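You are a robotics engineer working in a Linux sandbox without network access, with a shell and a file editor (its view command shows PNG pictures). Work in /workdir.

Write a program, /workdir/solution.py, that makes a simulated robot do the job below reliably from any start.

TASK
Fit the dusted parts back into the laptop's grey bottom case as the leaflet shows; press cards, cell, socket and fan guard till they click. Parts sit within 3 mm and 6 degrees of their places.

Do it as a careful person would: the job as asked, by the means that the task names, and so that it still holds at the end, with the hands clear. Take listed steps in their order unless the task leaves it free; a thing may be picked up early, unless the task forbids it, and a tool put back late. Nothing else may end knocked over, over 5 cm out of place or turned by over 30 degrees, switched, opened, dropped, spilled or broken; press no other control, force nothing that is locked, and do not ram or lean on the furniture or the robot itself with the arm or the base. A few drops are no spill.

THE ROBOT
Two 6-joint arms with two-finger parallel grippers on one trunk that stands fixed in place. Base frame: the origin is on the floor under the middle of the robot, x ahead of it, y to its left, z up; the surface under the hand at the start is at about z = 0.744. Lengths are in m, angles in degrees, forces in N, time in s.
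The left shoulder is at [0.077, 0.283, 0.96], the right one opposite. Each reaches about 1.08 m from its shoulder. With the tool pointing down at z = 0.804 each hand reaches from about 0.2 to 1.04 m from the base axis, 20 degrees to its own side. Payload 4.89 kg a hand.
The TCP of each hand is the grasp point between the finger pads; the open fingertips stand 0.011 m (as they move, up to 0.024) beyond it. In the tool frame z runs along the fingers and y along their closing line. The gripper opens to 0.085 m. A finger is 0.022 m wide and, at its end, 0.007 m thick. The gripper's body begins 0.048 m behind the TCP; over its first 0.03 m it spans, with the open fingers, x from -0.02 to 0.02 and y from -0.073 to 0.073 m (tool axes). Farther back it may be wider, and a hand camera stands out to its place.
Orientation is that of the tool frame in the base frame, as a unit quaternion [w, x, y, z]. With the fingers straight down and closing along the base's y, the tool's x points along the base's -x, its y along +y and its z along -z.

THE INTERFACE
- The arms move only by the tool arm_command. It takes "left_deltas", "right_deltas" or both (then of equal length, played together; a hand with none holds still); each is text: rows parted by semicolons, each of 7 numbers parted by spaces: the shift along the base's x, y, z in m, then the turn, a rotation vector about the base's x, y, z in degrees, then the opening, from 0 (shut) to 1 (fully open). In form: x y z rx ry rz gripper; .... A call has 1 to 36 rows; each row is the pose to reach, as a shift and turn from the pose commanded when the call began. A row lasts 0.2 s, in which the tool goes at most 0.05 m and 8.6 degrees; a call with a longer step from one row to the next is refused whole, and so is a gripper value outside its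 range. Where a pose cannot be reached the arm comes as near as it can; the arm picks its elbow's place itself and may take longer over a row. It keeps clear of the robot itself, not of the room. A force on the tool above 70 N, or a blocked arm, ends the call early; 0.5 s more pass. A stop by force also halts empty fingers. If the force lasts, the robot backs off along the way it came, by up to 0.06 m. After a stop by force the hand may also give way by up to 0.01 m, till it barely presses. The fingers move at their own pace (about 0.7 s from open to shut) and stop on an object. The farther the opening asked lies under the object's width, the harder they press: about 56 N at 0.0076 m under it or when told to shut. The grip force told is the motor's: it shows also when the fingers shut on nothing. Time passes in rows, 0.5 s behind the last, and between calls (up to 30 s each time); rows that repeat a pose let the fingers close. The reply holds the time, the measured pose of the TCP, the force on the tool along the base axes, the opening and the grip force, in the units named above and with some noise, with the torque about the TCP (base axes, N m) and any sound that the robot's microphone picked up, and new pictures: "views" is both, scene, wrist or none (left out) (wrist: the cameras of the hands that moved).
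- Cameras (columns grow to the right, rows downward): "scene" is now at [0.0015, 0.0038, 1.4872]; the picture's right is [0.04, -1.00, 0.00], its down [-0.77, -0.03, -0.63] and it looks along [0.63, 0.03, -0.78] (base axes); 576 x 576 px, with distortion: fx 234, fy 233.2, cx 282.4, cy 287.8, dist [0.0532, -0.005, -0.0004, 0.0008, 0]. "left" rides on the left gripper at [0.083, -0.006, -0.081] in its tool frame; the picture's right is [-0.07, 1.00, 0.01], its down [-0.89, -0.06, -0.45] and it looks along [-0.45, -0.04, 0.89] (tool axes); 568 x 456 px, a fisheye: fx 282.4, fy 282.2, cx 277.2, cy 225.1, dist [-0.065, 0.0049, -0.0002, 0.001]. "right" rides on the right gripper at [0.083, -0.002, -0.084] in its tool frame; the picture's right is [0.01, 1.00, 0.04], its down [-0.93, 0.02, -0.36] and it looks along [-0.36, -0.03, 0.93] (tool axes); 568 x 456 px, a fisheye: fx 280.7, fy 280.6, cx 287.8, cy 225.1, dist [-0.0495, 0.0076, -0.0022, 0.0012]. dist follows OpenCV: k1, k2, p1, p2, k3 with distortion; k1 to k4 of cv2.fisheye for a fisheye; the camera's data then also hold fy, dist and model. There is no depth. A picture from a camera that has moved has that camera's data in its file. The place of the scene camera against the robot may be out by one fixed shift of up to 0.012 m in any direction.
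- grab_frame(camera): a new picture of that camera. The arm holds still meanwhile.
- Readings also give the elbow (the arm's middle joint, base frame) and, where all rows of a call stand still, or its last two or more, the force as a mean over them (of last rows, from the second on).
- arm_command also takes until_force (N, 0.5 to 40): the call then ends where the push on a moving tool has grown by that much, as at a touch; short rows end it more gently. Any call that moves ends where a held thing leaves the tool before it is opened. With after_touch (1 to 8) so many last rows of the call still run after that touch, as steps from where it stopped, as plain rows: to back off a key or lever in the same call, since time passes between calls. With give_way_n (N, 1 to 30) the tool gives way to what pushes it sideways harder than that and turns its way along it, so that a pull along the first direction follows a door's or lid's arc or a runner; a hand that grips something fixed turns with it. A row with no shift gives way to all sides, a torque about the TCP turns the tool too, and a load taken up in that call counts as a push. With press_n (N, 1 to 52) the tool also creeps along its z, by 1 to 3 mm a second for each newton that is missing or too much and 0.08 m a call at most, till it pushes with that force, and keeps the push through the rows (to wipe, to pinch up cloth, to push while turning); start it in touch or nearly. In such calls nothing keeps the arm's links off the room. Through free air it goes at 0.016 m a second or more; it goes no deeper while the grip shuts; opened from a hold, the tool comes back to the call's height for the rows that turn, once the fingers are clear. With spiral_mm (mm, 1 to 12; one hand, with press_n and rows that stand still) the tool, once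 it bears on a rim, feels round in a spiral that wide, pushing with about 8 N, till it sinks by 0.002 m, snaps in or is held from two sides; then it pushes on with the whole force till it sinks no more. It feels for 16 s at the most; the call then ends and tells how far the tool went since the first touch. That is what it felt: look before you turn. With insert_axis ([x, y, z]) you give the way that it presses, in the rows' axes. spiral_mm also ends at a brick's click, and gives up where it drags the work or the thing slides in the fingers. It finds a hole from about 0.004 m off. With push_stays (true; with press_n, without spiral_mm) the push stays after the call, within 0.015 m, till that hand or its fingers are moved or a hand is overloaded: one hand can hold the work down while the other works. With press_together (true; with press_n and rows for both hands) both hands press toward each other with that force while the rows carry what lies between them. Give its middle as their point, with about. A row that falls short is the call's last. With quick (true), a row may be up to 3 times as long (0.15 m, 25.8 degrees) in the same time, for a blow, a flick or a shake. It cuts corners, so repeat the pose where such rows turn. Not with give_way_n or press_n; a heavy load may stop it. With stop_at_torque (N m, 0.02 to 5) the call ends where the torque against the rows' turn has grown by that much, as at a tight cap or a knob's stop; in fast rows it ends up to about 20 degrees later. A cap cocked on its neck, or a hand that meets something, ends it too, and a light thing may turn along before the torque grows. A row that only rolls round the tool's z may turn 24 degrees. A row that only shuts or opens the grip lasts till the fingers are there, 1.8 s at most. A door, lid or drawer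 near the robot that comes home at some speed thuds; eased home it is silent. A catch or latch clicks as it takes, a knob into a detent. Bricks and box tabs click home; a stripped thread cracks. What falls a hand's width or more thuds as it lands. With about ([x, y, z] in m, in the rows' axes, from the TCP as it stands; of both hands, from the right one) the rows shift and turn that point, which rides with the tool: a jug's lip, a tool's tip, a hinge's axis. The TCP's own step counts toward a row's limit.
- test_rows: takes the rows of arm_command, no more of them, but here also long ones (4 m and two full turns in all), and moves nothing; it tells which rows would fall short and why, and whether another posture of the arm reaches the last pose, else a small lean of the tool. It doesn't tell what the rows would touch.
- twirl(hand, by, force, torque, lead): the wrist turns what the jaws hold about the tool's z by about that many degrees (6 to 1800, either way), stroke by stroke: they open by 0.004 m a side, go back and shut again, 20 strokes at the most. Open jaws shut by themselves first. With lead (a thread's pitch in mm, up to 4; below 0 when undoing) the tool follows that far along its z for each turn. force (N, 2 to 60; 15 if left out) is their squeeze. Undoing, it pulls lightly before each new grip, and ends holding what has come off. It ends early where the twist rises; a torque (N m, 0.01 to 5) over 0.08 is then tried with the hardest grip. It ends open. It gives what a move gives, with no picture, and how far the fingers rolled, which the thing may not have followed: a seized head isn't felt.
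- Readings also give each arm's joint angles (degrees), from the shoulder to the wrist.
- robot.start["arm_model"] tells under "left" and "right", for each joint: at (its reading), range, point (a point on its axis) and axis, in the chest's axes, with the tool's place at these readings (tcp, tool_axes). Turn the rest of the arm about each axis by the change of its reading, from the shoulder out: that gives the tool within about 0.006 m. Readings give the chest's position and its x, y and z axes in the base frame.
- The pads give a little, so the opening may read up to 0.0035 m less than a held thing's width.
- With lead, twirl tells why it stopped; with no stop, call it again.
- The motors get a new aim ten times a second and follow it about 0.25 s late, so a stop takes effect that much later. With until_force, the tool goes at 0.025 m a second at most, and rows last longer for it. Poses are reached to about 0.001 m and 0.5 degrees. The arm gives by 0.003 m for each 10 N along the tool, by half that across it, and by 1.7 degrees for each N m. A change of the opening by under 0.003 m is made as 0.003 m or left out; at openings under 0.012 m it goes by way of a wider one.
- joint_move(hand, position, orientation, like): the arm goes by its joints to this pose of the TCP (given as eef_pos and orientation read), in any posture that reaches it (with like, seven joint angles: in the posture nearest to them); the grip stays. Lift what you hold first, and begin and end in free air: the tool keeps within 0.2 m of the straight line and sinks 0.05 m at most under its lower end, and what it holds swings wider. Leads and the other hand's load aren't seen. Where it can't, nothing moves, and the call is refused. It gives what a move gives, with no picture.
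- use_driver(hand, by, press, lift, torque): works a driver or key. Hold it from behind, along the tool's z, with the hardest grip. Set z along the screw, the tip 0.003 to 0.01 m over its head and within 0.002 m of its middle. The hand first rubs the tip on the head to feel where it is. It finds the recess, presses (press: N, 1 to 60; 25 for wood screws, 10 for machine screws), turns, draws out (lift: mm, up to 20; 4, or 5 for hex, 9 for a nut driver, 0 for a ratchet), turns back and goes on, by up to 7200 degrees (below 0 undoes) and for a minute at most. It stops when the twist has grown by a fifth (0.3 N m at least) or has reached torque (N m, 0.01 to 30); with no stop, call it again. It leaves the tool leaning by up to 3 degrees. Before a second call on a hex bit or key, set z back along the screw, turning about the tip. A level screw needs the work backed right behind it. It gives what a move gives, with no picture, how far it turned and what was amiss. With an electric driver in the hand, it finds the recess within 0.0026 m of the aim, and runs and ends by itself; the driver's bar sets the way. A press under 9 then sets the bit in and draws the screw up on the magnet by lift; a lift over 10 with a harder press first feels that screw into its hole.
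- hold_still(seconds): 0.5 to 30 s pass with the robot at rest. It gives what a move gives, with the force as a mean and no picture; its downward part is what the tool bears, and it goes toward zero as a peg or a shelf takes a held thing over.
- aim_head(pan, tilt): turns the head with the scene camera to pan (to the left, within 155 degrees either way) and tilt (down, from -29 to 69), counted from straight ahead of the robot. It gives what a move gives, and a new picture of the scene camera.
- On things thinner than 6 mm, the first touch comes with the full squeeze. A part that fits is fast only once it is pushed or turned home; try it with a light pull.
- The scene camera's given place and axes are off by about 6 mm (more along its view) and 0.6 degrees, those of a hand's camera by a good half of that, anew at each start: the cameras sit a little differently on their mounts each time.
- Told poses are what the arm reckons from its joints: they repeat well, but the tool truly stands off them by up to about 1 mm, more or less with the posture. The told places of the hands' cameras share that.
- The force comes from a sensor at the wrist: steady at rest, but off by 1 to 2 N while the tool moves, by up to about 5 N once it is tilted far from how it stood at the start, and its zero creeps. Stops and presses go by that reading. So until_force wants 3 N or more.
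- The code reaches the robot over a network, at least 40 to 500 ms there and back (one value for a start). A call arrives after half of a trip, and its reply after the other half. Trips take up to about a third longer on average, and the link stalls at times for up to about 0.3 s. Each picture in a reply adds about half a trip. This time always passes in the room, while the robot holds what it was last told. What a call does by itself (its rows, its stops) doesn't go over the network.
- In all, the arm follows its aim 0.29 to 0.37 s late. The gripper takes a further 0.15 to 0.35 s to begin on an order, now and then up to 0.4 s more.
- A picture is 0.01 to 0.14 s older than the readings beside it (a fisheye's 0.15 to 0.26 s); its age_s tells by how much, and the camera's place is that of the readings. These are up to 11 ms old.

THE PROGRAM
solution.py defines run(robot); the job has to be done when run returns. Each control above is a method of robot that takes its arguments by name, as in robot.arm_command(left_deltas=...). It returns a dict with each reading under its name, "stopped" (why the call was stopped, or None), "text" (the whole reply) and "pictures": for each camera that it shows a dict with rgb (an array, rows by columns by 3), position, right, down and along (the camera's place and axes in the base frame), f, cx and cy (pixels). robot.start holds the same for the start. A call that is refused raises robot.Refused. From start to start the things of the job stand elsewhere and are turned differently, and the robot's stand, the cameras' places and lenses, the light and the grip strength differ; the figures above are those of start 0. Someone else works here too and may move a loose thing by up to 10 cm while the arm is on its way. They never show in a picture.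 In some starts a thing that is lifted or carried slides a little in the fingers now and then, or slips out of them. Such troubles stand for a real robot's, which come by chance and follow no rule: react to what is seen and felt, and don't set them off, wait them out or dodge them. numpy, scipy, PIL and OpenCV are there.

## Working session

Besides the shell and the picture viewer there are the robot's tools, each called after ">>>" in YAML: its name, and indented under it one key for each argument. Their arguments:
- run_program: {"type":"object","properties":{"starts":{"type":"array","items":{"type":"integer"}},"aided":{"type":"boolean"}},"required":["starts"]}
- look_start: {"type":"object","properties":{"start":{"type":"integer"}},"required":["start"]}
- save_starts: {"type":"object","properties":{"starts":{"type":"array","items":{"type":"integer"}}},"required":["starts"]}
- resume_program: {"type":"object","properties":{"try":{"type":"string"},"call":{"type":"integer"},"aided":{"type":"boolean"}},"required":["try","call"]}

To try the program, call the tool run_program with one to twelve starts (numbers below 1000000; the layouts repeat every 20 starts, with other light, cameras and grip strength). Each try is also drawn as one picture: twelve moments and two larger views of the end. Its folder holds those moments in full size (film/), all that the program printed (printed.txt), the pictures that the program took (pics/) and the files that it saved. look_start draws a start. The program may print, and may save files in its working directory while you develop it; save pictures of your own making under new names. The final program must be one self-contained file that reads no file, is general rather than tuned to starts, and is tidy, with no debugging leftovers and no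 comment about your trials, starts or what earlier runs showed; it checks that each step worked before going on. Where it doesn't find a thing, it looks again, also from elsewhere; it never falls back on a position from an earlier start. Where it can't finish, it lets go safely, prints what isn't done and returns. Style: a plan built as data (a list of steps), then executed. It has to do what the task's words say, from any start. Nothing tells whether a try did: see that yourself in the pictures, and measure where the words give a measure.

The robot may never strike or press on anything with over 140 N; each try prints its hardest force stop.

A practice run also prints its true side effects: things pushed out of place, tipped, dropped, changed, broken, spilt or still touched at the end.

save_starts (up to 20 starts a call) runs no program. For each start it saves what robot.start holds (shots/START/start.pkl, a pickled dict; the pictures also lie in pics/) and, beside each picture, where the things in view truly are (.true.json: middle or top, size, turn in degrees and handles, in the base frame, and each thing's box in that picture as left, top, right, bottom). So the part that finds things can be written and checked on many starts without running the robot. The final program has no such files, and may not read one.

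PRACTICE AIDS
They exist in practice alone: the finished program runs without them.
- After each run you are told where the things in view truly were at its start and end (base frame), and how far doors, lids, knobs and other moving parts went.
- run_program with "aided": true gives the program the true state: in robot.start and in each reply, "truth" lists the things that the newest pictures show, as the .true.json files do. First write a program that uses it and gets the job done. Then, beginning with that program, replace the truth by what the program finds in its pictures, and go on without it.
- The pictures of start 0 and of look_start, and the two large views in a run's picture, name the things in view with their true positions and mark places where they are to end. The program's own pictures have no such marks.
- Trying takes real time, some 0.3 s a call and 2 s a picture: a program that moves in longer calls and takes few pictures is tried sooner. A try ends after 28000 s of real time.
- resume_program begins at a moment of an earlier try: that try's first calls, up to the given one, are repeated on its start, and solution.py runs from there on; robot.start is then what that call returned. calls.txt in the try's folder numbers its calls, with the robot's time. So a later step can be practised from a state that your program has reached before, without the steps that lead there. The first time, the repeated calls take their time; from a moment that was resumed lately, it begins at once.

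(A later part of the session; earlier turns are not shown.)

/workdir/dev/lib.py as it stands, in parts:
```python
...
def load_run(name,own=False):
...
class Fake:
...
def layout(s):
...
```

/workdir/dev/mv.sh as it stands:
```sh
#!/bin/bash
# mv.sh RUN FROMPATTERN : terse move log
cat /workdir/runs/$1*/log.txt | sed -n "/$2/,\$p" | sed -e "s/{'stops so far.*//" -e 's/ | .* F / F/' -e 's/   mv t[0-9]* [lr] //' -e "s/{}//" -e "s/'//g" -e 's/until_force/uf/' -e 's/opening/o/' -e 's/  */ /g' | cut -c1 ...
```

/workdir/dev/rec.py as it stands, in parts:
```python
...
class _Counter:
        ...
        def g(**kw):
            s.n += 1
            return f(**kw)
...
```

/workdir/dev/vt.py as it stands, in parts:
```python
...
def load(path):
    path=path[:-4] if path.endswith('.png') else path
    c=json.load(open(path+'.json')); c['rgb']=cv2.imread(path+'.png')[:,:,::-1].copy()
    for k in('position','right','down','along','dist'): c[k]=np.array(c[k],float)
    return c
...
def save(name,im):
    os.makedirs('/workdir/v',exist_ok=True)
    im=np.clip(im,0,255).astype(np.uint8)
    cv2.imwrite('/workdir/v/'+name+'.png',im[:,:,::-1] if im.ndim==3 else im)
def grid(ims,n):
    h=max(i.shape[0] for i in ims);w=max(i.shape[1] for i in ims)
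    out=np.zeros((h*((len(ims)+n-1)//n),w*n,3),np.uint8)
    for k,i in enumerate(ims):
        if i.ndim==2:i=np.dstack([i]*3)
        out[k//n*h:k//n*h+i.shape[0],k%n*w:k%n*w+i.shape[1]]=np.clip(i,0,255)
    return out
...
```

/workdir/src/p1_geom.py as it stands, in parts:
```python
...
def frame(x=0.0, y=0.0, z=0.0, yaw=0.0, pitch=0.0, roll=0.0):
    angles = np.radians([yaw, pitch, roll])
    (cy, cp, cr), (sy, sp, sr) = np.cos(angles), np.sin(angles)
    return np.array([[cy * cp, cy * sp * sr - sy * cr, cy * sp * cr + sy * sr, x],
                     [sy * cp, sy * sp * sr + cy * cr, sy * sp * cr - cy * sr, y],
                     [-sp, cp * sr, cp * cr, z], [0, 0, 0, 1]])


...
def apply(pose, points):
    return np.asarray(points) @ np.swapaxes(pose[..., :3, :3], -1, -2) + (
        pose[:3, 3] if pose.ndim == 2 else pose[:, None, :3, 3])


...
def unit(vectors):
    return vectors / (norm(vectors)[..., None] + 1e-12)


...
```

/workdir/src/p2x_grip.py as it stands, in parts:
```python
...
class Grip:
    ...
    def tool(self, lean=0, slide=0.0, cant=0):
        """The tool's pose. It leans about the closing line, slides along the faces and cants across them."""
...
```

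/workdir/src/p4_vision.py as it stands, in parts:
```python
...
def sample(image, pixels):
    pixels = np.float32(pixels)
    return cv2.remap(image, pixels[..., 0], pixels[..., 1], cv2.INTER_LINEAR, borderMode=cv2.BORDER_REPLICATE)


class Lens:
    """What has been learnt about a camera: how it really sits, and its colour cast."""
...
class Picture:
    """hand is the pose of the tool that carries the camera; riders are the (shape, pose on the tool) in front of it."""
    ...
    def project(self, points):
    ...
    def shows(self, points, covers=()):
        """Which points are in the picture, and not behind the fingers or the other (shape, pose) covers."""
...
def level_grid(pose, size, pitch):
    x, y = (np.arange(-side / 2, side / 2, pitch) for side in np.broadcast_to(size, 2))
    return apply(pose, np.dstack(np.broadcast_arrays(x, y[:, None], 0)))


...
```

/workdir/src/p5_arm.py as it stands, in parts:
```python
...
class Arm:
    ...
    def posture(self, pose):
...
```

>>> run_program:
  starts: [0,44,11,12,15,17,18,19,3,6,16]
  aided: true

```text
start 0: the program ran to its end; ended at 959 s after 564 calls; force stops 0; side effects: none; picture: runs/028_start0/film.png
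truly, at the start (base frame, m): dusted mainboard middle [0.716, 0.294, 0.767], turned -172.0 degrees; laptop processor middle [0.631, 0.192, 0.76], turned 100.0 degrees; copper heat pipe middle [0.732, 0.393, 0.757], turned 87.0 degrees; laptop fan middle [0.648, 0.409, 0.755], turned 168.0 degrees; laptop battery middle [0.903, -0.225, 0.756], turned 92.0 degrees; laptop disk middle [0.818, -0.19, 0.763], turned 85.0 degrees; laptop speaker middle [0.724, -0.155, 0.755], turned -141.0 degrees; laptop speaker middle [0.663, -0.26, 0.755], turned -64.0 degrees; port board middle [0.815, -0.306, 0.762], turned -87.0 degrees; steel fan guard middle [0.644, 0.331, 0.759], turned 98.0 degrees; laptop memory card middle [0.641, 0.109, 0.759], turned 64.0 degrees; laptop memory card middle [0.645, 0.01, 0.759], turned 99.0 degrees; wireless card middle [0.644, -0.069, 0.759], turned 73.0 degrees; flash card middle [0.652, -0.127, 0.759], turned -93.0 degrees; charging socket middle [0.591, -0.009, 0.75], turned 18.0 degrees; blue work tray middle [0.771, 0.062, 0.753], turned -87.0 degrees
truly, at the end (base frame, m): dusted mainboard middle [0.864, 0.056, 0.764], turned -87.0 degrees; laptop processor middle [0.883, 0.112, 0.762], turned -87.0 degrees; copper heat pipe middle [0.881, 0.159, 0.763], turned -87.0 degrees; laptop fan middle [0.857, 0.191, 0.76], turned -87.0 degrees; laptop battery middle [0.762, 0.116, 0.761], turned -87.0 degrees; laptop disk middle [0.769, -0.044, 0.764], turned -87.0 degrees; laptop speaker middle [0.721, -0.053, 0.76], turned -86.0 degrees; laptop speaker middle [0.71, 0.171, 0.76], turned -87.0 degrees; port board middle [0.857, -0.07, 0.761], turned -87.0 degrees; steel fan guard middle [0.857, 0.191, 0.763], turned -177.0 degrees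; laptop memory card middle [0.897, 0.036, 0.762], turned -87.0 degrees; laptop memory card middle [0.841, 0.032, 0.762], turned -86.0 degrees; wireless card middle [0.828, 0.126, 0.762], turned -87.0 degrees; flash card middle [0.844, -0.024, 0.762], turned -87.0 degrees; charging socket middle [0.914, -0.071, 0.761], turned -87.0 degrees; blue plug middle [0.637, -0.499, 0.748], turned -20.0 degrees

start 44: the program ran to its end; ended at 937 s after 537 calls; force stops 0; side effects: none; picture: runs/028_start44/film.png
truly, at the start (base frame, m): dusted mainboard middle [0.855, 0.288, 0.773], turned 135.0 degrees; laptop processor middle [0.607, 0.157, 0.764], turned 91.0 degrees; copper heat pipe middle [0.711, 0.331, 0.761], turned -88.0 degrees; laptop fan middle [0.622, 0.401, 0.759], turned -163.0 degrees; laptop battery middle [0.886, -0.295, 0.76], turned 88.0 degrees; laptop disk middle [0.773, -0.268, 0.767], turned 96.0 degrees; laptop speaker middle [0.668, -0.192, 0.759], turned 91.0 degrees; laptop speaker middle [0.63, -0.342, 0.759], turned -85.0 degrees; port board middle [0.781, -0.358, 0.767], turned 100.0 degrees; steel fan guard middle [0.625, 0.292, 0.763], turned -81.0 degrees; laptop memory card middle [0.611, 0.077, 0.763], turned 101.0 degrees; laptop memory card middle [0.621, -0.024, 0.763], turned 88.0 degrees; wireless card middle [0.62, -0.102, 0.763], turned -107.0 degrees; flash card middle [0.619, -0.165, 0.763], turned 90.0 degrees; clock cell middle [0.61, 0.215, 0.763], turned -108.0 degrees; charging socket middle [0.634, -0.248, 0.76], turned 134.0 degrees
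truly, at the end (base frame, m): dusted mainboard middle [0.839, 0.01, 0.768], turned -88.0 degrees; laptop processor middle [0.86, 0.066, 0.766], turned -88.0 degrees; copper heat pipe middle [0.859, 0.113, 0.767], turned -88.0 degrees; laptop fan middle [0.836, 0.146, 0.764], turned -88.0 degrees; laptop battery middle [0.738, 0.073, 0.765], turned -88.0 degrees; laptop disk middle [0.742, -0.086, 0.768], turned -88.0 degrees; laptop speaker middle [0.694, -0.094, 0.764], turned 92.0 degrees; laptop speaker middle [0.688, 0.129, 0.764], turned -89.0 degrees; port board middle [0.829, -0.115, 0.766], turned -88.0 degrees; steel fan guard middle [0.836, 0.146, 0.768], turned -88.0 degrees; laptop memory card middle [0.872, -0.011, 0.766], turned -88.0 degrees; laptop memory card middle [0.816, -0.013, 0.766], turned -88.0 degrees; wireless card middle [0.805, 0.081, 0.766], turned -89.0 degrees; flash card middle [0.818, -0.069, 0.766], turned -89.0 degrees; clock cell middle [0.879, -0.068, 0.766], turned 1.0 degrees; blue plug middle [0.593, -0.563, 0.752], turned -17.0 degrees
The disk: stopped in row 15 (right hand): the held thing left the tool; the commanded pose is now the measured one.

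start 11: the program ran to its end; ended at 888 s after 507 calls; force stops 0; side effects: none; picture: runs/028_start11/film.png
truly, at the start (base frame, m): dusted mainboard middle [0.698, 0.265, 0.775], turned 143.0 degrees; laptop processor middle [0.519, 0.071, 0.764], turned -99.0 degrees; copper heat pipe middle [0.618, 0.243, 0.761], turned -88.0 degrees; laptop fan middle [0.505, 0.301, 0.759], turned -175.0 degrees; laptop battery middle [0.781, -0.375, 0.76], turned 96.0 degrees; laptop disk middle [0.682, -0.311, 0.768], turned 111.0 degrees; laptop speaker middle [0.533, -0.403, 0.76], turned -46.0 degrees; laptop speaker middle [0.599, -0.283, 0.76], turned 100.0 degrees; port board middle [0.688, -0.438, 0.767], turned -88.0 degrees; steel fan guard middle [0.531, 0.203, 0.764], turned -89.0 degrees; laptop memory card middle [0.52, -0.017, 0.764], turned -95.0 degrees; laptop memory card middle [0.522, -0.108, 0.764], turned 80.0 degrees; wireless card middle [0.529, -0.189, 0.764], turned 62.0 degrees; flash card middle [0.534, -0.25, 0.764], turned -82.0 degrees; clock cell middle [0.516, 0.128, 0.764], turned -104.0 degrees; charging socket middle [0.597, -0.356, 0.76], turned -134.0 degrees
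truly, at the end (base frame, m): dusted mainboard middle [0.745, -0.078, 0.769], turned -88.0 degrees; laptop processor middle [0.765, -0.022, 0.767], turned -88.0 degrees; copper heat pipe middle [0.765, 0.025, 0.767], turned -88.0 degrees; laptop fan middle [0.743, 0.059, 0.764], turned -88.0 degrees; laptop battery middle [0.645, -0.015, 0.765], turned -88.0 degrees; laptop disk middle [0.65, -0.174, 0.769], turned -88.0 degrees; laptop speaker middle [0.595, 0.041, 0.765], turned -88.0 degrees; laptop speaker middle [0.601, -0.182, 0.765], turned 92.0 degrees; port board middle [0.736, -0.203, 0.766], turned -89.0 degrees; steel fan guard middle [0.743, 0.059, 0.768], turned -88.0 degrees; laptop memory card middle [0.778, -0.099, 0.766], turned -88.0 degrees; laptop memory card middle [0.722, -0.101, 0.766], turned -88.0 degrees; wireless card middle [0.711, -0.007, 0.766], turned -88.0 degrees; flash card middle [0.724, -0.158, 0.766], turned -88.0 degrees; clock cell middle [0.785, -0.156, 0.766], turned -114.0 degrees; charging socket middle [0.793, -0.205, 0.765], turned -89.0 degrees

start 12: the program ran to its end; ended at 1017 s after 551 calls; force stops 0; side effects: none; picture: runs/028_start12/film.png
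truly, at the start (base frame, m): dusted mainboard middle [0.616, 0.376, 0.761], turned 29.0 degrees; laptop processor middle [0.593, 0.2, 0.751], turned 84.0 degrees; copper heat pipe middle [0.676, 0.392, 0.748], turned 95.0 degrees; laptop fan middle [0.589, 0.42, 0.746], turned 35.0 degrees; laptop battery middle [0.881, -0.202, 0.747], turned 96.0 degrees; laptop disk middle [0.776, -0.204, 0.754], turned -72.0 degrees; laptop speaker middle [0.636, -0.301, 0.746], turned 178.0 degrees; laptop speaker middle [0.685, -0.218, 0.746], turned 176.0 degrees; port board middle [0.794, -0.296, 0.754], turned -85.0 degrees; steel fan guard middle [0.601, 0.334, 0.751], turned -85.0 degrees; laptop memory card middle [0.602, 0.122, 0.751], turned 102.0 degrees; laptop memory card middle [0.614, 0.015, 0.751], turned 74.0 degrees; wireless card middle [0.619, -0.057, 0.751], turned -63.0 degrees; flash card middle [0.631, -0.12, 0.751], turned -66.0 degrees; clock cell middle [0.591, 0.256, 0.751], turned 92.0 degrees; charging socket middle [0.691, -0.279, 0.747], turned 34.0 degrees
truly, at the end (base frame, m): dusted mainboard middle [0.831, 0.068, 0.755], turned -85.0 degrees; laptop processor middle [0.848, 0.125, 0.754], turned -85.0 degrees; copper heat pipe middle [0.844, 0.172, 0.754], turned -84.0 degrees; laptop fan middle [0.82, 0.203, 0.751], turned -85.0 degrees; laptop battery middle [0.726, 0.124, 0.752], turned -85.0 degrees; laptop disk middle [0.74, -0.035, 0.755], turned -85.0 degrees; laptop speaker middle [0.673, 0.177, 0.751], turned 95.0 degrees; laptop speaker middle [0.692, -0.046, 0.751], turned 95.0 degrees; port board middle [0.828, -0.059, 0.753], turned -85.0 degrees; steel fan guard middle [0.82, 0.203, 0.755], turned -85.0 degrees; laptop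 memory card middle [0.865, 0.049, 0.753], turned -85.0 degrees; laptop memory card middle [0.809, 0.044, 0.753], turned -85.0 degrees; wireless card middle [0.793, 0.137, 0.753], turned -85.0 degrees; flash card middle [0.815, -0.013, 0.753], turned -85.0 degrees; clock cell middle [0.875, -0.007, 0.753], turned 94.0 degrees; blue plug middle [0.623, -0.538, 0.739], turned -15.0 degrees

start 15: the program ran to its end; ended at 1150 s after 522 calls; force stops 0; side effects: none; picture: runs/028_start15/film.png
truly, at the start (base frame, m): dusted mainboard middle [0.853, 0.365, 0.766], turned 175.0 degrees; laptop processor middle [0.623, 0.178, 0.756], turned -89.0 degrees; copper heat pipe middle [0.709, 0.365, 0.753], turned -84.0 degrees; laptop fan middle [0.628, 0.419, 0.751], turned 52.0 degrees; laptop battery middle [0.897, -0.24, 0.753], turned 102.0 degrees; laptop disk middle [0.796, -0.207, 0.76], turned 109.0 degrees; laptop speaker middle [0.663, -0.196, 0.752], turned 12.0 degrees; laptop speaker middle [0.733, -0.244, 0.752], turned -50.0 degrees; port board middle [0.818, -0.323, 0.759], turned 73.0 degrees; steel fan guard middle [0.625, 0.319, 0.756], turned 103.0 degrees; laptop memory card middle [0.629, 0.096, 0.756], turned -89.0 degrees; laptop memory card middle [0.639, 0.0, 0.756], turned -89.0 degrees; wireless card middle [0.655, -0.072, 0.756], turned -99.0 degrees; flash card middle [0.657, -0.136, 0.756], turned -61.0 degrees; clock cell middle [0.619, 0.242, 0.756], turned 84.0 degrees; charging socket middle [0.678, -0.277, 0.752], turned 28.0 degrees
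truly, at the end (base frame, m): dusted mainboard middle [0.861, 0.055, 0.761], turned -84.0 degrees; laptop processor middle [0.877, 0.112, 0.759], turned -84.0 degrees; copper heat pipe middle [0.873, 0.159, 0.759], turned -84.0 degrees; laptop fan middle [0.848, 0.191, 0.756], turned -84.0 degrees; laptop battery middle [0.755, 0.11, 0.758], turned -84.0 degrees; laptop disk middle [0.771, -0.048, 0.761], turned -84.0 degrees; laptop speaker middle [0.722, -0.061, 0.757], turned 96.0 degrees; laptop speaker middle [0.701, 0.163, 0.757], turned -84.0 degrees; port board middle [0.86, -0.071, 0.758], turned -84.0 degrees; steel fan guard middle [0.848, 0.191, 0.76], turned 96.0 degrees; laptop memory card middle [0.895, 0.036, 0.759], turned -85.0 degrees; laptop memory card middle [0.839, 0.031, 0.759], turned -83.0 degrees; wireless card middle [0.821, 0.123, 0.759], turned -84.0 degrees; flash card middle [0.845, -0.026, 0.759], turned -84.0 degrees; clock cell middle [0.906, -0.02, 0.758], turned -170.0 degrees; blue plug middle [0.67, -0.475, 0.745], turned -11.0 degrees

start 17: the program ran to its end; ended at 1131 s after 576 calls; force stops 0; side effects: none; picture: runs/028_start17/film.png
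truly, at the start (base frame, m): dusted mainboard middle [0.768, 0.314, 0.774], turned 36.0 degrees; laptop processor middle [0.645, 0.128, 0.762], turned -80.0 degrees; copper heat pipe middle [0.756, 0.299, 0.759], turned -91.0 degrees; laptop fan middle [0.676, 0.372, 0.757], turned 15.0 degrees; laptop battery middle [0.881, -0.334, 0.759], turned 83.0 degrees; laptop disk middle [0.791, -0.251, 0.766], turned 13.0 degrees; laptop speaker middle [0.619, -0.349, 0.758], turned -92.0 degrees; laptop speaker middle [0.691, -0.268, 0.758], turned -99.0 degrees; port board middle [0.787, -0.384, 0.765], turned -91.0 degrees; steel fan guard middle [0.667, 0.268, 0.762], turned 91.0 degrees; laptop memory card middle [0.643, 0.052, 0.762], turned -94.0 degrees; laptop memory card middle [0.64, -0.046, 0.762], turned 90.0 degrees; wireless card middle [0.638, -0.125, 0.762], turned 78.0 degrees; flash card middle [0.641, -0.19, 0.762], turned -87.0 degrees; clock cell middle [0.648, 0.189, 0.762], turned 90.0 degrees; charging socket middle [0.665, -0.357, 0.758], turned 121.0 degrees
truly, at the end (base frame, m): dusted mainboard middle [0.865, -0.027, 0.767], turned -91.0 degrees; laptop processor middle [0.889, 0.027, 0.765], turned -92.0 degrees; copper heat pipe middle [0.891, 0.074, 0.765], turned -92.0 degrees; laptop fan middle [0.87, 0.108, 0.762], turned -91.0 degrees; laptop battery middle [0.768, 0.041, 0.764], turned -91.0 degrees; laptop disk middle [0.763, -0.118, 0.767], turned -91.0 degrees; laptop speaker middle [0.715, -0.124, 0.763], turned -91.0 degrees; laptop speaker middle [0.722, 0.099, 0.763], turned -91.0 degrees; port board middle [0.848, -0.152, 0.764], turned -91.0 degrees; steel fan guard middle [0.87, 0.108, 0.766], turned 89.0 degrees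; laptop memory card middle [0.841, -0.049, 0.765], turned -91.0 degrees; laptop memory card middle [0.897, -0.05, 0.765], turned -92.0 degrees; wireless card middle [0.835, 0.046, 0.765], turned -92.0 degrees; flash card middle [0.839, -0.106, 0.765], turned -92.0 degrees; clock cell middle [0.9, -0.107, 0.764], turned 68.0 degrees; blue plug middle [0.63, -0.497, 0.751], turned -5.0 degrees
The memory card: stopped in row 6 (left hand): the held thing left the tool; the commanded pose is now the measured one.
The speaker: the fingers missed it.

start 18: the program ran to its end; ended at 1062 s after 559 calls; force stops 0; side effects: none; picture: runs/028_start18/film.png
truly, at the start (base frame, m): dusted mainboard middle [0.898, 0.206, 0.772], turned -8.0 degrees; laptop processor middle [0.646, 0.043, 0.763], turned 70.0 degrees; copper heat pipe middle [0.75, 0.212, 0.76], turned -91.0 degrees; laptop fan middle [0.671, 0.268, 0.758], turned -13.0 degrees; laptop battery middle [0.87, -0.414, 0.759], turned -81.0 degrees; laptop disk middle [0.772, -0.375, 0.766], turned 106.0 degrees; laptop speaker middle [0.673, -0.494, 0.758], turned 174.0 degrees; laptop speaker middle [0.69, -0.433, 0.758], turned 82.0 degrees; port board middle [0.781, -0.471, 0.766], turned -91.0 degrees; steel fan guard middle [0.659, 0.177, 0.763], turned -91.0 degrees; laptop memory card middle [0.642, -0.045, 0.763], turned -85.0 degrees; laptop memory card middle [0.635, -0.138, 0.763], turned -70.0 degrees; wireless card middle [0.639, -0.217, 0.763], turned -95.0 degrees; flash card middle [0.633, -0.284, 0.763], turned 91.0 degrees; clock cell middle [0.64, 0.103, 0.763], turned -107.0 degrees; charging socket middle [0.651, -0.406, 0.759], turned -142.0 degrees
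truly, at the end (base frame, m): dusted mainboard middle [0.86, -0.115, 0.767], turned -91.0 degrees; laptop processor middle [0.884, -0.062, 0.766], turned -91.0 degrees; copper heat pipe middle [0.884, -0.013, 0.766], turned -91.0 degrees; laptop fan middle [0.864, 0.021, 0.763], turned -91.0 degrees; laptop battery middle [0.762, -0.047, 0.764], turned -92.0 degrees; laptop disk middle [0.758, -0.206, 0.767], turned -91.0 degrees; laptop speaker middle [0.709, -0.212, 0.763], turned 89.0 degrees; laptop speaker middle [0.716, 0.013, 0.763], turned 89.0 degrees; port board middle [0.842, -0.239, 0.765], turned -92.0 degrees; steel fan guard middle [0.864, 0.021, 0.767], turned 179.0 degrees; laptop memory card middle [0.891, -0.138, 0.765], turned -91.0 degrees; laptop memory card middle [0.835, -0.137, 0.765], turned -91.0 degrees; wireless card middle [0.829, -0.043, 0.765], turned -91.0 degrees; flash card middle [0.834, -0.194, 0.765], turned -91.0 degrees; charging socket middle [0.9, -0.245, 0.764], turned -92.0 degrees; blue plug middle [0.59, -0.672, 0.751], turned 20.0 degrees
The cell: the fingers missed it.

start 19: the program ran to its end; ended at 1087 s after 551 calls; force stops 0; side effects: none; picture: runs/028_start19/film.png
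truly, at the start (base frame, m): dusted mainboard middle [0.954, 0.226, 0.768], turned -98.0 degrees; laptop processor middle [0.646, 0.071, 0.763], turned -113.0 degrees; copper heat pipe middle [0.779, 0.208, 0.759], turned 73.0 degrees; laptop fan middle [0.704, 0.303, 0.758], turned -174.0 degrees; laptop battery middle [0.846, -0.396, 0.759], turned 91.0 degrees; laptop disk middle [0.749, -0.322, 0.766], turned 104.0 degrees; laptop speaker middle [0.67, -0.317, 0.758], turned -135.0 degrees; laptop speaker middle [0.636, -0.428, 0.758], turned -20.0 degrees; port board middle [0.726, -0.439, 0.765], turned 176.0 degrees; steel fan guard middle [0.683, 0.205, 0.762], turned 92.0 degrees; laptop memory card middle [0.634, -0.009, 0.762], turned -96.0 degrees; laptop memory card middle [0.63, -0.103, 0.762], turned -123.0 degrees; wireless card middle [0.614, -0.186, 0.762], turned -90.0 degrees; flash card middle [0.614, -0.242, 0.762], turned -120.0 degrees; clock cell middle [0.656, 0.131, 0.762], turned -93.0 degrees; charging socket middle [0.579, -0.425, 0.759], turned 69.0 degrees
truly, at the end (base frame, m): dusted mainboard middle [0.851, -0.105, 0.767], turned -97.0 degrees; laptop processor middle [0.88, -0.053, 0.765], turned -96.0 degrees; copper heat pipe middle [0.887, -0.006, 0.765], turned -97.0 degrees; laptop fan middle [0.871, 0.03, 0.763], turned -97.0 degrees; laptop battery middle [0.761, -0.026, 0.764], turned -97.0 degrees; laptop disk middle [0.741, -0.184, 0.767], turned -97.0 degrees; laptop speaker middle [0.692, -0.186, 0.763], turned -97.0 degrees; laptop speaker middle [0.721, 0.036, 0.763], turned -97.0 degrees; port board middle [0.823, -0.227, 0.764], turned -97.0 degrees; steel fan guard middle [0.871, 0.03, 0.766], turned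 83.0 degrees; laptop memory card middle [0.88, -0.131, 0.765], turned -97.0 degrees; laptop memory card middle [0.825, -0.124, 0.765], turned -97.0 degrees; wireless card middle [0.828, -0.029, 0.765], turned -97.0 degrees; flash card middle [0.818, -0.18, 0.765], turned -96.0 degrees; clock cell middle [0.878, -0.188, 0.764], turned -101.0 degrees; charging socket middle [0.879, -0.238, 0.764], turned -97.0 degrees

start 3: the program ran to its end; ended at 921 s after 516 calls; force stops 0; side effects: none; picture: runs/028_start3/film.png
truly, at the start (base frame, m): dusted mainboard middle [0.764, 0.004, 0.767], turned 84.0 degrees; laptop processor middle [0.655, -0.051, 0.756], turned -105.0 degrees; copper heat pipe middle [0.773, 0.12, 0.753], turned -90.0 degrees; laptop fan middle [0.701, 0.191, 0.751], turned -85.0 degrees; laptop battery middle [0.875, -0.516, 0.752], turned 85.0 degrees; laptop disk middle [0.793, -0.472, 0.76], turned 89.0 degrees; laptop speaker middle [0.709, -0.419, 0.752], turned 127.0 degrees; laptop speaker middle [0.677, -0.563, 0.752], turned 3.0 degrees; port board middle [0.766, -0.592, 0.758], turned 25.0 degrees; steel fan guard middle [0.687, 0.078, 0.756], turned 79.0 degrees; laptop memory card middle [0.658, -0.137, 0.756], turned 119.0 degrees; laptop memory card middle [0.654, -0.235, 0.756], turned 78.0 degrees; wireless card middle [0.642, -0.311, 0.756], turned -85.0 degrees; flash card middle [0.639, -0.377, 0.756], turned -75.0 degrees; clock cell middle [0.664, 0.008, 0.756], turned 82.0 degrees; charging socket middle [0.648, -0.531, 0.752], turned 94.0 degrees
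truly, at the end (base frame, m): dusted mainboard middle [0.872, -0.221, 0.761], turned -94.0 degrees; laptop processor middle [0.898, -0.167, 0.759], turned -94.0 degrees; copper heat pipe middle [0.901, -0.119, 0.759], turned -94.0 degrees; laptop fan middle [0.883, -0.084, 0.756], turned -94.0 degrees; laptop battery middle [0.778, -0.148, 0.757], turned -94.0 degrees; laptop disk middle [0.767, -0.307, 0.761], turned -94.0 degrees; laptop speaker middle [0.734, -0.086, 0.757], turned -94.0 degrees; laptop speaker middle [0.718, -0.311, 0.757], turned 86.0 degrees; port board middle [0.85, -0.344, 0.758], turned -93.0 degrees; steel fan guard middle [0.883, -0.084, 0.76], turned 86.0 degrees; laptop memory card middle [0.903, -0.245, 0.758], turned -93.0 degrees; laptop memory card middle [0.847, -0.241, 0.758], turned -94.0 degrees; wireless card middle [0.845, -0.147, 0.758], turned -94.0 degrees; flash card middle [0.843, -0.298, 0.758], turned -94.0 degrees; clock cell middle [0.904, -0.302, 0.758], turned 90.0 degrees; charging socket middle [0.907, -0.352, 0.757], turned -94.0 degrees

start 6: the program ran to its end; ended at 1018 s after 594 calls; force stops 0; side effects: none; picture: runs/028_start6/film.png
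truly, at the start (base frame, m): dusted mainboard middle [0.689, 0.214, 0.761], turned -83.0 degrees; laptop processor middle [0.671, 0.092, 0.751], turned 90.0 degrees; copper heat pipe middle [0.772, 0.216, 0.745], turned -85.0 degrees; laptop fan middle [0.771, 0.355, 0.746], turned -15.0 degrees; laptop battery middle [0.978, -0.301, 0.748], turned 92.0 degrees; laptop disk middle [0.872, -0.288, 0.755], turned -35.0 degrees; laptop speaker middle [0.764, -0.324, 0.747], turned -22.0 degrees; laptop speaker middle [0.795, -0.392, 0.747], turned -97.0 degrees; port board middle [0.868, -0.387, 0.754], turned 39.0 degrees; laptop memory card middle [0.684, 0.019, 0.751], turned 109.0 degrees; laptop memory card middle [0.689, -0.083, 0.751], turned -77.0 degrees; wireless card middle [0.705, -0.164, 0.751], turned -86.0 degrees; flash card middle [0.708, -0.219, 0.751], turned -86.0 degrees; charging socket middle [0.743, -0.358, 0.747], turned -97.0 degrees; blue plug middle [0.724, -0.566, 0.74], turned 22.0 degrees; yellow plug middle [0.805, -0.531, 0.742], turned 63.0 degrees
truly, at the end (base frame, m): dusted mainboard middle [0.91, -0.027, 0.756], turned -83.0 degrees; laptop processor middle [0.926, 0.03, 0.754], turned -83.0 degrees; copper heat pipe middle [0.921, 0.077, 0.754], turned -83.0 degrees; laptop fan middle [0.895, 0.108, 0.751], turned -83.0 degrees; laptop battery middle [0.804, 0.027, 0.753], turned -83.0 degrees; laptop disk middle [0.822, -0.131, 0.756], turned -83.0 degrees; laptop speaker middle [0.749, 0.078, 0.752], turned 97.0 degrees; laptop speaker middle [0.775, -0.145, 0.752], turned -83.0 degrees; port board middle [0.911, -0.152, 0.753], turned -83.0 degrees; steel fan guard middle [0.895, 0.108, 0.755], turned -173.0 degrees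; laptop memory card middle [0.945, -0.045, 0.754], turned -84.0 degrees; laptop memory card middle [0.889, -0.052, 0.754], turned -83.0 degrees; wireless card middle [0.87, 0.041, 0.754], turned -83.0 degrees; flash card middle [0.896, -0.108, 0.754], turned -83.0 degrees; clock cell middle [0.957, -0.101, 0.753], turned 110.0 degrees; blue plug middle [0.724, -0.566, 0.74], turned 22.0 degrees
The cell: the arm didn't get there.
The disk: stopped in row 8 (right hand): the held thing left the tool; the commanded pose is now the measured one.

start 16: the program ran to its end; ended at 1004 s after 547 calls; force stops 0; side effects: none; picture: runs/028_start16/film.png
truly, at the start (base frame, m): dusted mainboard middle [0.682, 0.264, 0.758], turned -84.0 degrees; laptop processor middle [0.619, 0.126, 0.747], turned 103.0 degrees; copper heat pipe middle [0.708, 0.319, 0.744], turned 89.0 degrees; laptop fan middle [0.621, 0.342, 0.742], turned -7.0 degrees; laptop battery middle [0.937, -0.282, 0.743], turned 93.0 degrees; laptop disk middle [0.815, -0.274, 0.75], turned 36.0 degrees; laptop speaker middle [0.686, -0.252, 0.742], turned -155.0 degrees; laptop speaker middle [0.707, -0.342, 0.742], turned 96.0 degrees; port board middle [0.848, -0.357, 0.749], turned -125.0 degrees; steel fan guard middle [0.63, 0.259, 0.746], turned -84.0 degrees; laptop memory card middle [0.635, 0.049, 0.746], turned 123.0 degrees; laptop memory card middle [0.643, -0.052, 0.746], turned -97.0 degrees; wireless card middle [0.659, -0.137, 0.746], turned 109.0 degrees; flash card middle [0.662, -0.199, 0.746], turned -82.0 degrees; clock cell middle [0.616, 0.189, 0.746], turned -85.0 degrees; charging socket middle [0.621, -0.292, 0.737], turned 145.0 degrees
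truly, at the end (base frame, m): dusted mainboard middle [0.864, 0.0, 0.751], turned -83.0 degrees; laptop processor middle [0.879, 0.057, 0.749], turned -83.0 degrees; copper heat pipe middle [0.875, 0.104, 0.749], turned -83.0 degrees; laptop fan middle [0.849, 0.135, 0.747], turned -83.0 degrees; laptop battery middle [0.758, 0.054, 0.748], turned -83.0 degrees; laptop disk middle [0.776, -0.104, 0.751], turned -83.0 degrees; laptop speaker middle [0.727, -0.117, 0.747], turned -83.0 degrees; laptop speaker middle [0.703, 0.106, 0.747], turned 98.0 degrees; port board middle [0.865, -0.126, 0.748], turned -83.0 degrees; steel fan guard middle [0.849, 0.135, 0.75], turned -173.0 degrees; laptop memory card middle [0.898, -0.018, 0.749], turned -83.0 degrees; laptop memory card middle [0.843, -0.025, 0.749], turned -83.0 degrees; wireless card middle [0.823, 0.068, 0.749], turned -83.0 degrees; flash card middle [0.85, -0.081, 0.749], turned -83.0 degrees; clock cell middle [0.91, -0.074, 0.748], turned 33.0 degrees; charging socket middle [0.922, -0.122, 0.748], turned -83.0 degrees
```

```bash
cd /workdir/dev; python lg.py 028 bad | cut -c1-420; ls ../runs/028_start0
```

```text
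== 028_start0 16 fitted 950 s
== 028_start11 16 fitted 880 s
== 028_start12 16 fitted 1007 s
== 028_start15 16 fitted 1138 s
== 028_start16 16 fitted 995 s
== 028_start17 16 fitted 1122 s
memory  : see#76 66/36 @[ -63 -174 4] l w68 lean -24 slide 4 ** 6 (left hand): the held th** see#80 62/51 @[ 35 -175 4] l w68 lean -24 slide 4 v1.7 chec#86(0.0 0.1 1.7) snap@10/1 t=533
speaker : see#152 77/71 @[ 257 -118 -4] r w56 **the fingers missed it** see#156 73/68 @[297 -72 -3] r w56 v0.7 chec#162(0.5 0.7 0.3 r2,-0,0) t=1084
== 028_start18 16 fitted 1054 s
cell : see#104 79/39 @[-201 -175 3] tilt 4 r w20 stand4.1 pick#106(0.2 0.2 1.2) **the fingers missed it** see#108 52/48 @[-200 -181 -0] tilt 27 r w20 lean 8 stand3.5 in_h#112(-1.2 -0.1 0.0)s50 seat#112(-0.9 -0.2 0.1)s50 v-2.1 chec#114(1.9 0.0 0.7) snap@13/2 t=655
== 028_start19 16 fitted 1077 s
== 028_start3 16 fitted 913 s
== 028_start44 16 fitted 929 s
disk : see#128 73/48 @[288 -25 -1] r w4 ** 15 (right hand): the held ** see#132 74/41 @[207 -67 2] tilt 5 r w4 v0.5 chec#138(0.3 0.2 0.5) t=796
== 028_start6 16 fitted 1010 s
cell : see#102 92/35 @[-198 -174 4] r w20 lean -12 stand3.1 in_h#106(0.2 1.5 0.2 r4,1,-0)s56 v12.3 **the arm didn't get there** v38.4 see#109 76/76 @[93 66 7] tilt 15 r w20 lean -24 stand2.4 camlow b2.2 in_h#113(-0.0 -0.8 0.1 r3,-1,-0) v2.3 chec#115(0.1 -0.0 1.4) snap@15/4 t=638
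disk : see#149 82/36 @[267 -20 -1] r w4 ** 8 (right hand): the held t** see#153 72/49 @[185 -3 7] tilt 7 r w4 in_h#157(0.2 0.4 -3.3) v0.5 chec#159(-0.4 0.2 0.3) t=894
calls.txt
film
film.png
fits.pkl
log.txt
pics
pics.pkl
printed.txt
solution.py
state_0.pkl
state_1.pkl
state_10.pkl
state_11.pkl
state_12.pkl
state_13.pkl
state_14.pkl
state_15.pkl
state_2.pkl
state_3.pkl
state_4.pkl
state_5.pkl
state_6.pkl
state_7.pkl
state_8.pkl
state_9.pkl
state_p.pkl
texts.txt
```

View /workdir/runs/028_start17/film.png

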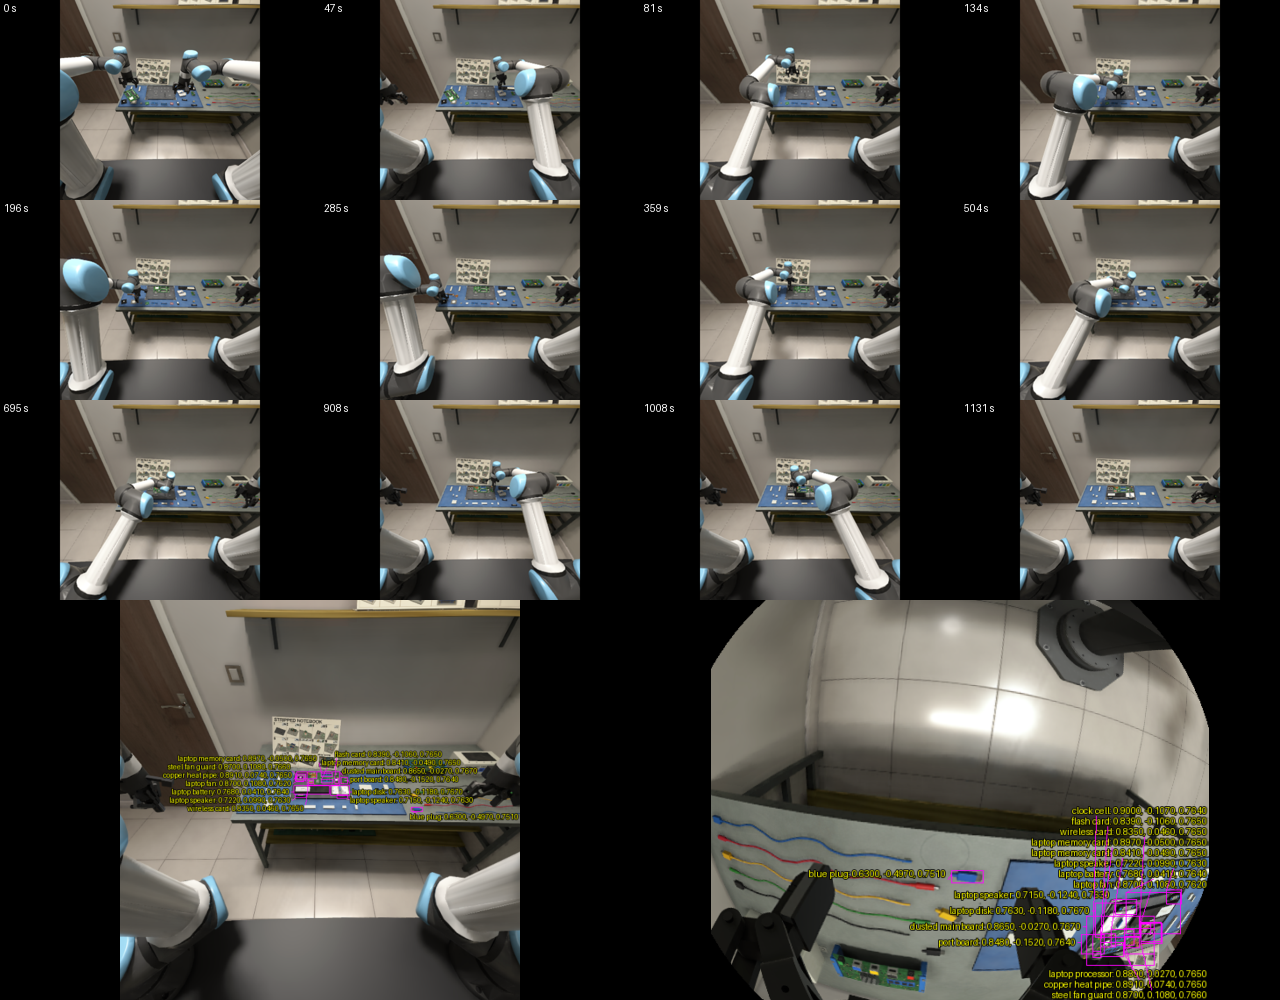

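```bash
cd /workdir/dev; ./mv.sh 028_start6 'FIND cell' | head -22; echo; ./mv.sh 028_start18 'FIND cell' | grep -v measure | head -24; cat > t27.py <<'E'
from lib import *
ims=[]
for run in ['028_start44','028_start0','028_start11','028_start12','028_start15','028_start19']:
    P=load_run(run);case=pickle.load(open('/workdir/runs/%s/state_p.pkl'%run,'rb'))['case']
    L=case@frame(0,215,105,0,0,68);g=level_grid(L,(400,270),.85)[::-1]
    best=max(P[:30],key=lambda p:p.shows(g[::20,::20].reshape(-1,3)).mean()*(unit(p.eye-L[:3,3])@L[:3,2])**.5)
    ims.append(sample(best.rgb,best.project(g)))
save('a',grid(ims,3))
E
python t27.py
```

```text
 FIND cell at [-198. -174. 4.] tilt 0
 CHOOSE r w20 lean -12 slide 0 stand3.1
 fit pick cell pics [104, 105] moved 0.65 -0.07 0.10 -0.17 -0.26 0.08 score 0.75 n 92
 z 787.6 err -0.18 0.05 -0.02 F[-0.2 0.9 -0.2] w 26.0 g 0 
{uf: 4} z 773.3 err 0.05 -0.22 -0.32 F[ 0.1 0.5 -0.2] w 26.0 g 0 
{o: 13} z 773.9 err 0.50 1.00 0.60 F[1.2 3.2 0.3] w 20.0 g 34 
{uf: 15} z 788.0 err -0.30 -1.30 -0.90 F[ 0.1 0.9 -0.5] w 20.0 g 34 
 fit in_hand cell pics [106, 107] moved 0.18 1.46 0.16 4.03 0.65 -0.02 score 0.56 n 80
 fit seat mainboard pics [106, 107] moved -0.39 0.51 0.08 0.00 -0.00 0.04 score 0.62 n 521
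{uf: 6} z 791.5 err -3.07 -0.25 7.21 F[ 0.1 0.7 -0.3] w 20.0 g 34 
{uf: 4} z 786.6 err -4.67 -1.95 15.31 F[ 0.4 0.7 -0.6] w 20.0 g 34 
 z 790.6 err -0.20 0.10 0.00 F[-0.1 0.6 -0.8] w 20.0 g 34 
 TROUBLE attempt the arm didnt get there
{uf: 4} z 777.6 err 0.30 -0.20 41.41 F[0.3 0.3 0.1] w 20.0 g 34 STOP 
{o: 24.0} z 777.6 err -0.10 0.00 0.00 F[ 0.2 0.6 -0.9] w 24.4 g 0 
 z 795.3 err 0.20 0.40 -0.30 F[ 0.2 0.8 -0.9] w 24.4 g 0 
 measure cell pics [109, 110] at [ 935.7 -105.7 753.5] yaw 167.6 tilt 14.7 e 0.78 c 0.95
 measure cell pics [109, 110] at [ 904.5 -108.1 747.8] yaw 117.7 tilt 0.0 e 0.30 c 0.98
 measure cell pics [109, 110] at [ 878.6 -111. 747.3] yaw 63.5 tilt 0.0 e 0.32 c 0.79
 measure cell, upside down pics [109, 110] at [ 935.8 -105.5 754.3] yaw -154.5 tilt 15.5 e 0.78 c 0.95
 measure cell, upside down pics [109, 110] at [ 878.4 -111.2 747.8] yaw 65.8 tilt 0.0 e 0.33 c 0.77
 measure cell, upside down pics [109, 110] at [ 905.4 -108.3 752.7] yaw 66.2 tilt 23.7 e 0.34 c 0.99

 FIND cell at [-201. -175. 3.] tilt 4
 CHOOSE r w20 lean 0 slide 0 stand4.1
 fit pick cell pics [106, 107] moved 0.17 0.21 1.25 0.24 -0.50 0.05 score 0.70 n 92
 z 797.2 err -0.01 0.49 -0.44 F[ 0.2 -0.4 -0.5] w 26.4 g 0 
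{uf: 4} z 784.3 err -0.09 -0.11 0.63 F[-0.5 0.7 -0.5] w 26.4 g 0 
{uf: 4} z 783.4 err 0.81 0.09 -0.27 F[-0.3 0.3 -0.3] w 26.4 g 0 
{o: 13} z 785.6 err -0.80 -0.40 2.20 F[-1.1 -0.4 0.5] w 13.6 g 0 stopped in row 1 (right hand): the held thing left the 
 TROUBLE attempt the fingers missed it
{o: 17.6} z 785.6 err 0.00 0.00 0.00 F[-0.4 0.4 -0.8] w 17.6 g 0 
 z 803.1 err -0.10 0.10 -0.50 F[-1.3 -0.1 -1.2] w 17.6 g 0 
 FIND cell at [-200. -181. -0.] tilt 27
 CHOOSE r w20 lean 8 slide 0 stand3.5
 fit pick cell pics [110, 111] moved 0.63 0.16 -0.48 0.08 -0.18 -0.10 score 0.57 n 92
 z 790.0 err 0.43 0.22 -0.17 F[-1.1 1.2 -1.4] w 26.4 g 0 
{uf: 4} z 778.1 err -0.44 -0.05 0.39 F[-0.6 0.4 -1.4] w 26.4 g 0 
{o: 13} z 778.1 err 0.00 0.10 0.00 F[-0.7 0.4 -1.5] w 19.6 g 22 
{uf: 15} z 792.8 err -0.10 0.00 -0.30 F[-0.2 0.1 -1.1] w 19.6 g 23 
 fit in_hand cell pics [112, 113] moved -1.24 -0.10 0.01 -0.32 1.77 0.04 score 0.50 n 72
 fit seat mainboard pics [112, 113] moved -0.93 -0.19 0.08 -0.00 -0.00 -0.17 score 0.50 n 256
{uf: 6} z 798.8 err 0.46 0.27 -0.92 F[-1.4 0.3 -0.7] w 19.6 g 22 
{uf: 4} z 787.6 err -0.04 -0.33 0.88 F[-0.9 0. 1.1] w 19.6 g 23 
{o: 23.6} z 787.2 err -0.10 0.00 -0.40 F[-0.8 0.4 -1.7] w 23.6 g 0 
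 z 804.9 err 0.40 0.10 -0.30 F[-1. -0.4 -0.8] w 23.6 g 0 
 fit seat mainboard pics [114, 115] moved 0.13 0.04 0.10 -0.00 -0.00 -0.10 score 0.47 n 342
```

View /workdir/v/a.png

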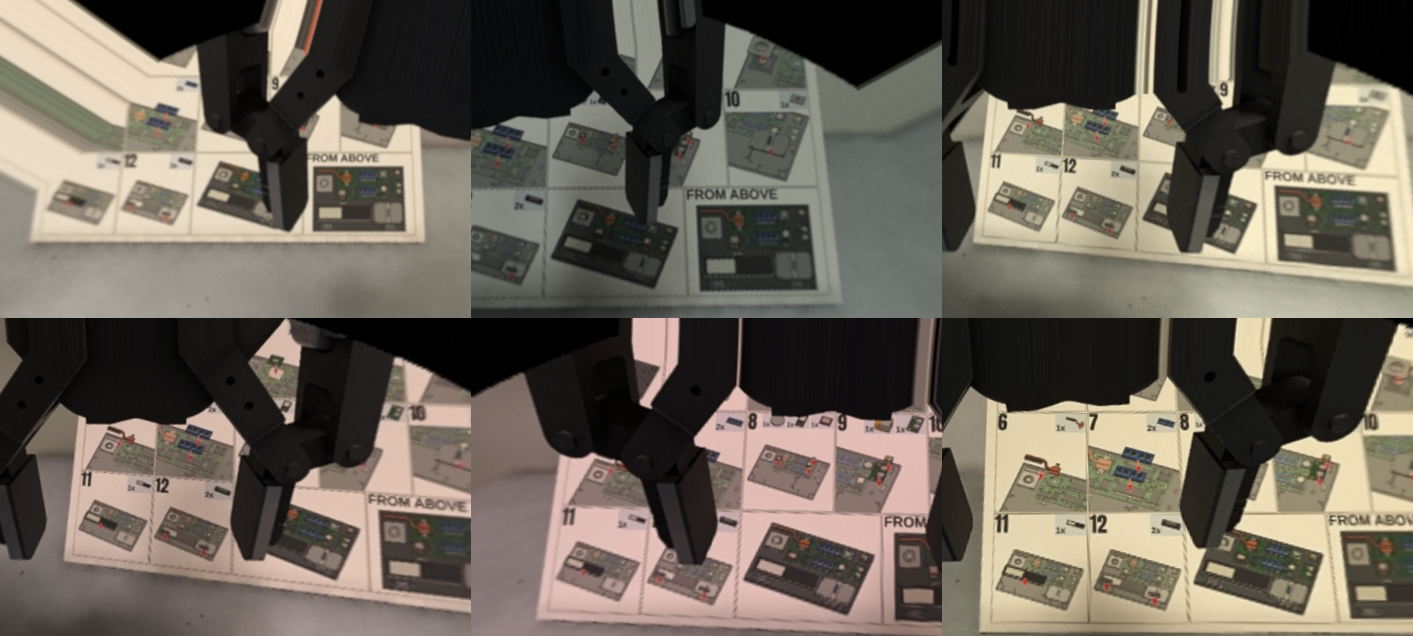

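```bash
cd /workdir/dev; grep -n -B3 -A4 "didn't get there" ../runs/028_start6/log.txt | cut -c1-140 | head -12; cat > t28.py <<'E'
from lib import *
P=load_run('028_start6');A=Arm(Fake(6),'right')
for n in range(104,116): print(n,P[n].side,P[n].tool[:3,3],P[n].tool[:3,2],np.array(A.posture(P[n].tool)))
ims=[]
for s in range(20):
    case,_=layout(s);p=Picture(Fake(s).start['pictures']['scene'],Lens());uv=p.project(apply(case,(0,230,100))).astype(int)
    ims.append(cv2.resize(p.rgb[uv[1]-45:uv[1]+45,uv[0]-70:uv[0]+70],None,fx=2,fy=2,interpolation=cv2.INTER_CUBIC))
save('a',grid(ims,5))
E
python t28.py; grep -n -E " 5[4-6][0-9]\.[0-9] " ../runs/028_start6/calls.txt | cut -c1-100 | head -5; sed -n 300p ../runs/028_start6/calls.txt | cut -c1-200
```

```text
203-   mv t575 r {'until_force': 6} z 791.5 err -3.07 -0.25 7.21 | 0.51 -4.60 0.23 F [ 0.1  0.7 -0.3] w 20.0 g 34  
204-   mv t576 r {'until_force': 4} z 786.6 err -4.67 -1.95 15.31 | 0.47 -4.03 0.23 F [ 0.4  0.7 -0.6] w 20.0 g 34  
205-   mv t577 r {} z 790.6 err -0.20 0.10 0.00 | 0.00 0.00 0.00 F [-0.1  0.6 -0.8] w 20.0 g 34  
206: TROUBLE attempt the arm didn't get there
207-   mv t584 r {'until_force': 4} z 777.6 err 0.30 -0.20 41.41 | -0.12 0.11 -0.00 F [0.3 0.3 0.1] w 20.0 g 34 STOP 
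208-   mv t586 r {'opening': 24.0} z 777.6 err -0.10 0.00 0.00 | 0.00 0.00 0.00 F [ 0.2  0.6 -0.9] w 24.4 g 0  
209-   mv t587 r {} z 795.3 err 0.20 0.40 -0.30 | 0.12 -0.11 0.00 F [ 0.2  0.8 -0.9] w 24.4 g 0  
210-  measure cell pics [109, 110] at [ 935.7 -105.7  753.5] yaw 167.6 tilt 14.7 e 0.78 c 0.95
104 right [718.5 114.4 800.2] [ 0.17 -0.12 -0.98] [  88.43   33.1   -67.65 1029.53]
105 right [665.6 153.2 799.5] [ 0.18 -0.12 -0.98] [  98.79   37.65  -72.28 1029.69]
106 right [ 965.3 -155.9  800.5] [ 0.21  0.02 -0.98] [  29.13    8.2    -1.71 1016.89]
107 right [ 959.3 -101.3  799.5] [ 0.2   0.03 -0.98] [  17.17   11.68   -4.68 1016.22]
108 right [ 918.4 -105.7  798.9] [ 0.05  0.01 -1.  ] [  21.1    11.69   -5.27 1035.84]
109 right [ 924.1 -178.7  809.2] [-0. -0. -1.] [  24.      7.05 -100.45 1051.66]
110 right [ 925.2 -114.1  807.8] [ 0.07  0.03 -1.  ] [  21.79   10.89 -104.4  1042.55]
111 right [930.7 -41.1 800. ] [ 0.17  0.08 -0.98] [  18.61   14.99   32.73 1019.58]
112 right [ 938.3 -101.2  801.4] [ 0.17  0.09 -0.98] [  33.56   10.9    37.21 1021.49]
113 right [990.1 -51.9 800.9] [ 0.41  0.05 -0.91] [ 12.63  14.73  -7.22 981.88]
114 right [ 955.9 -101.8  800.6] [ 0.4   0.05 -0.92] [ 62.65  12.01  -4.77 982.53]
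115 right [990.1 -51.6 794.6] [ 0.4   0.05 -0.92] [ 11.71  14.7   -7.24 976.72]
303:303 543.7 s arm_command
304:304 543.8 s grab_frame
305:305 545.9 s arm_command
306:306 546.0 s grab_frame
307:307 551.4 s arm_command
300 532.8 s arm_command
```

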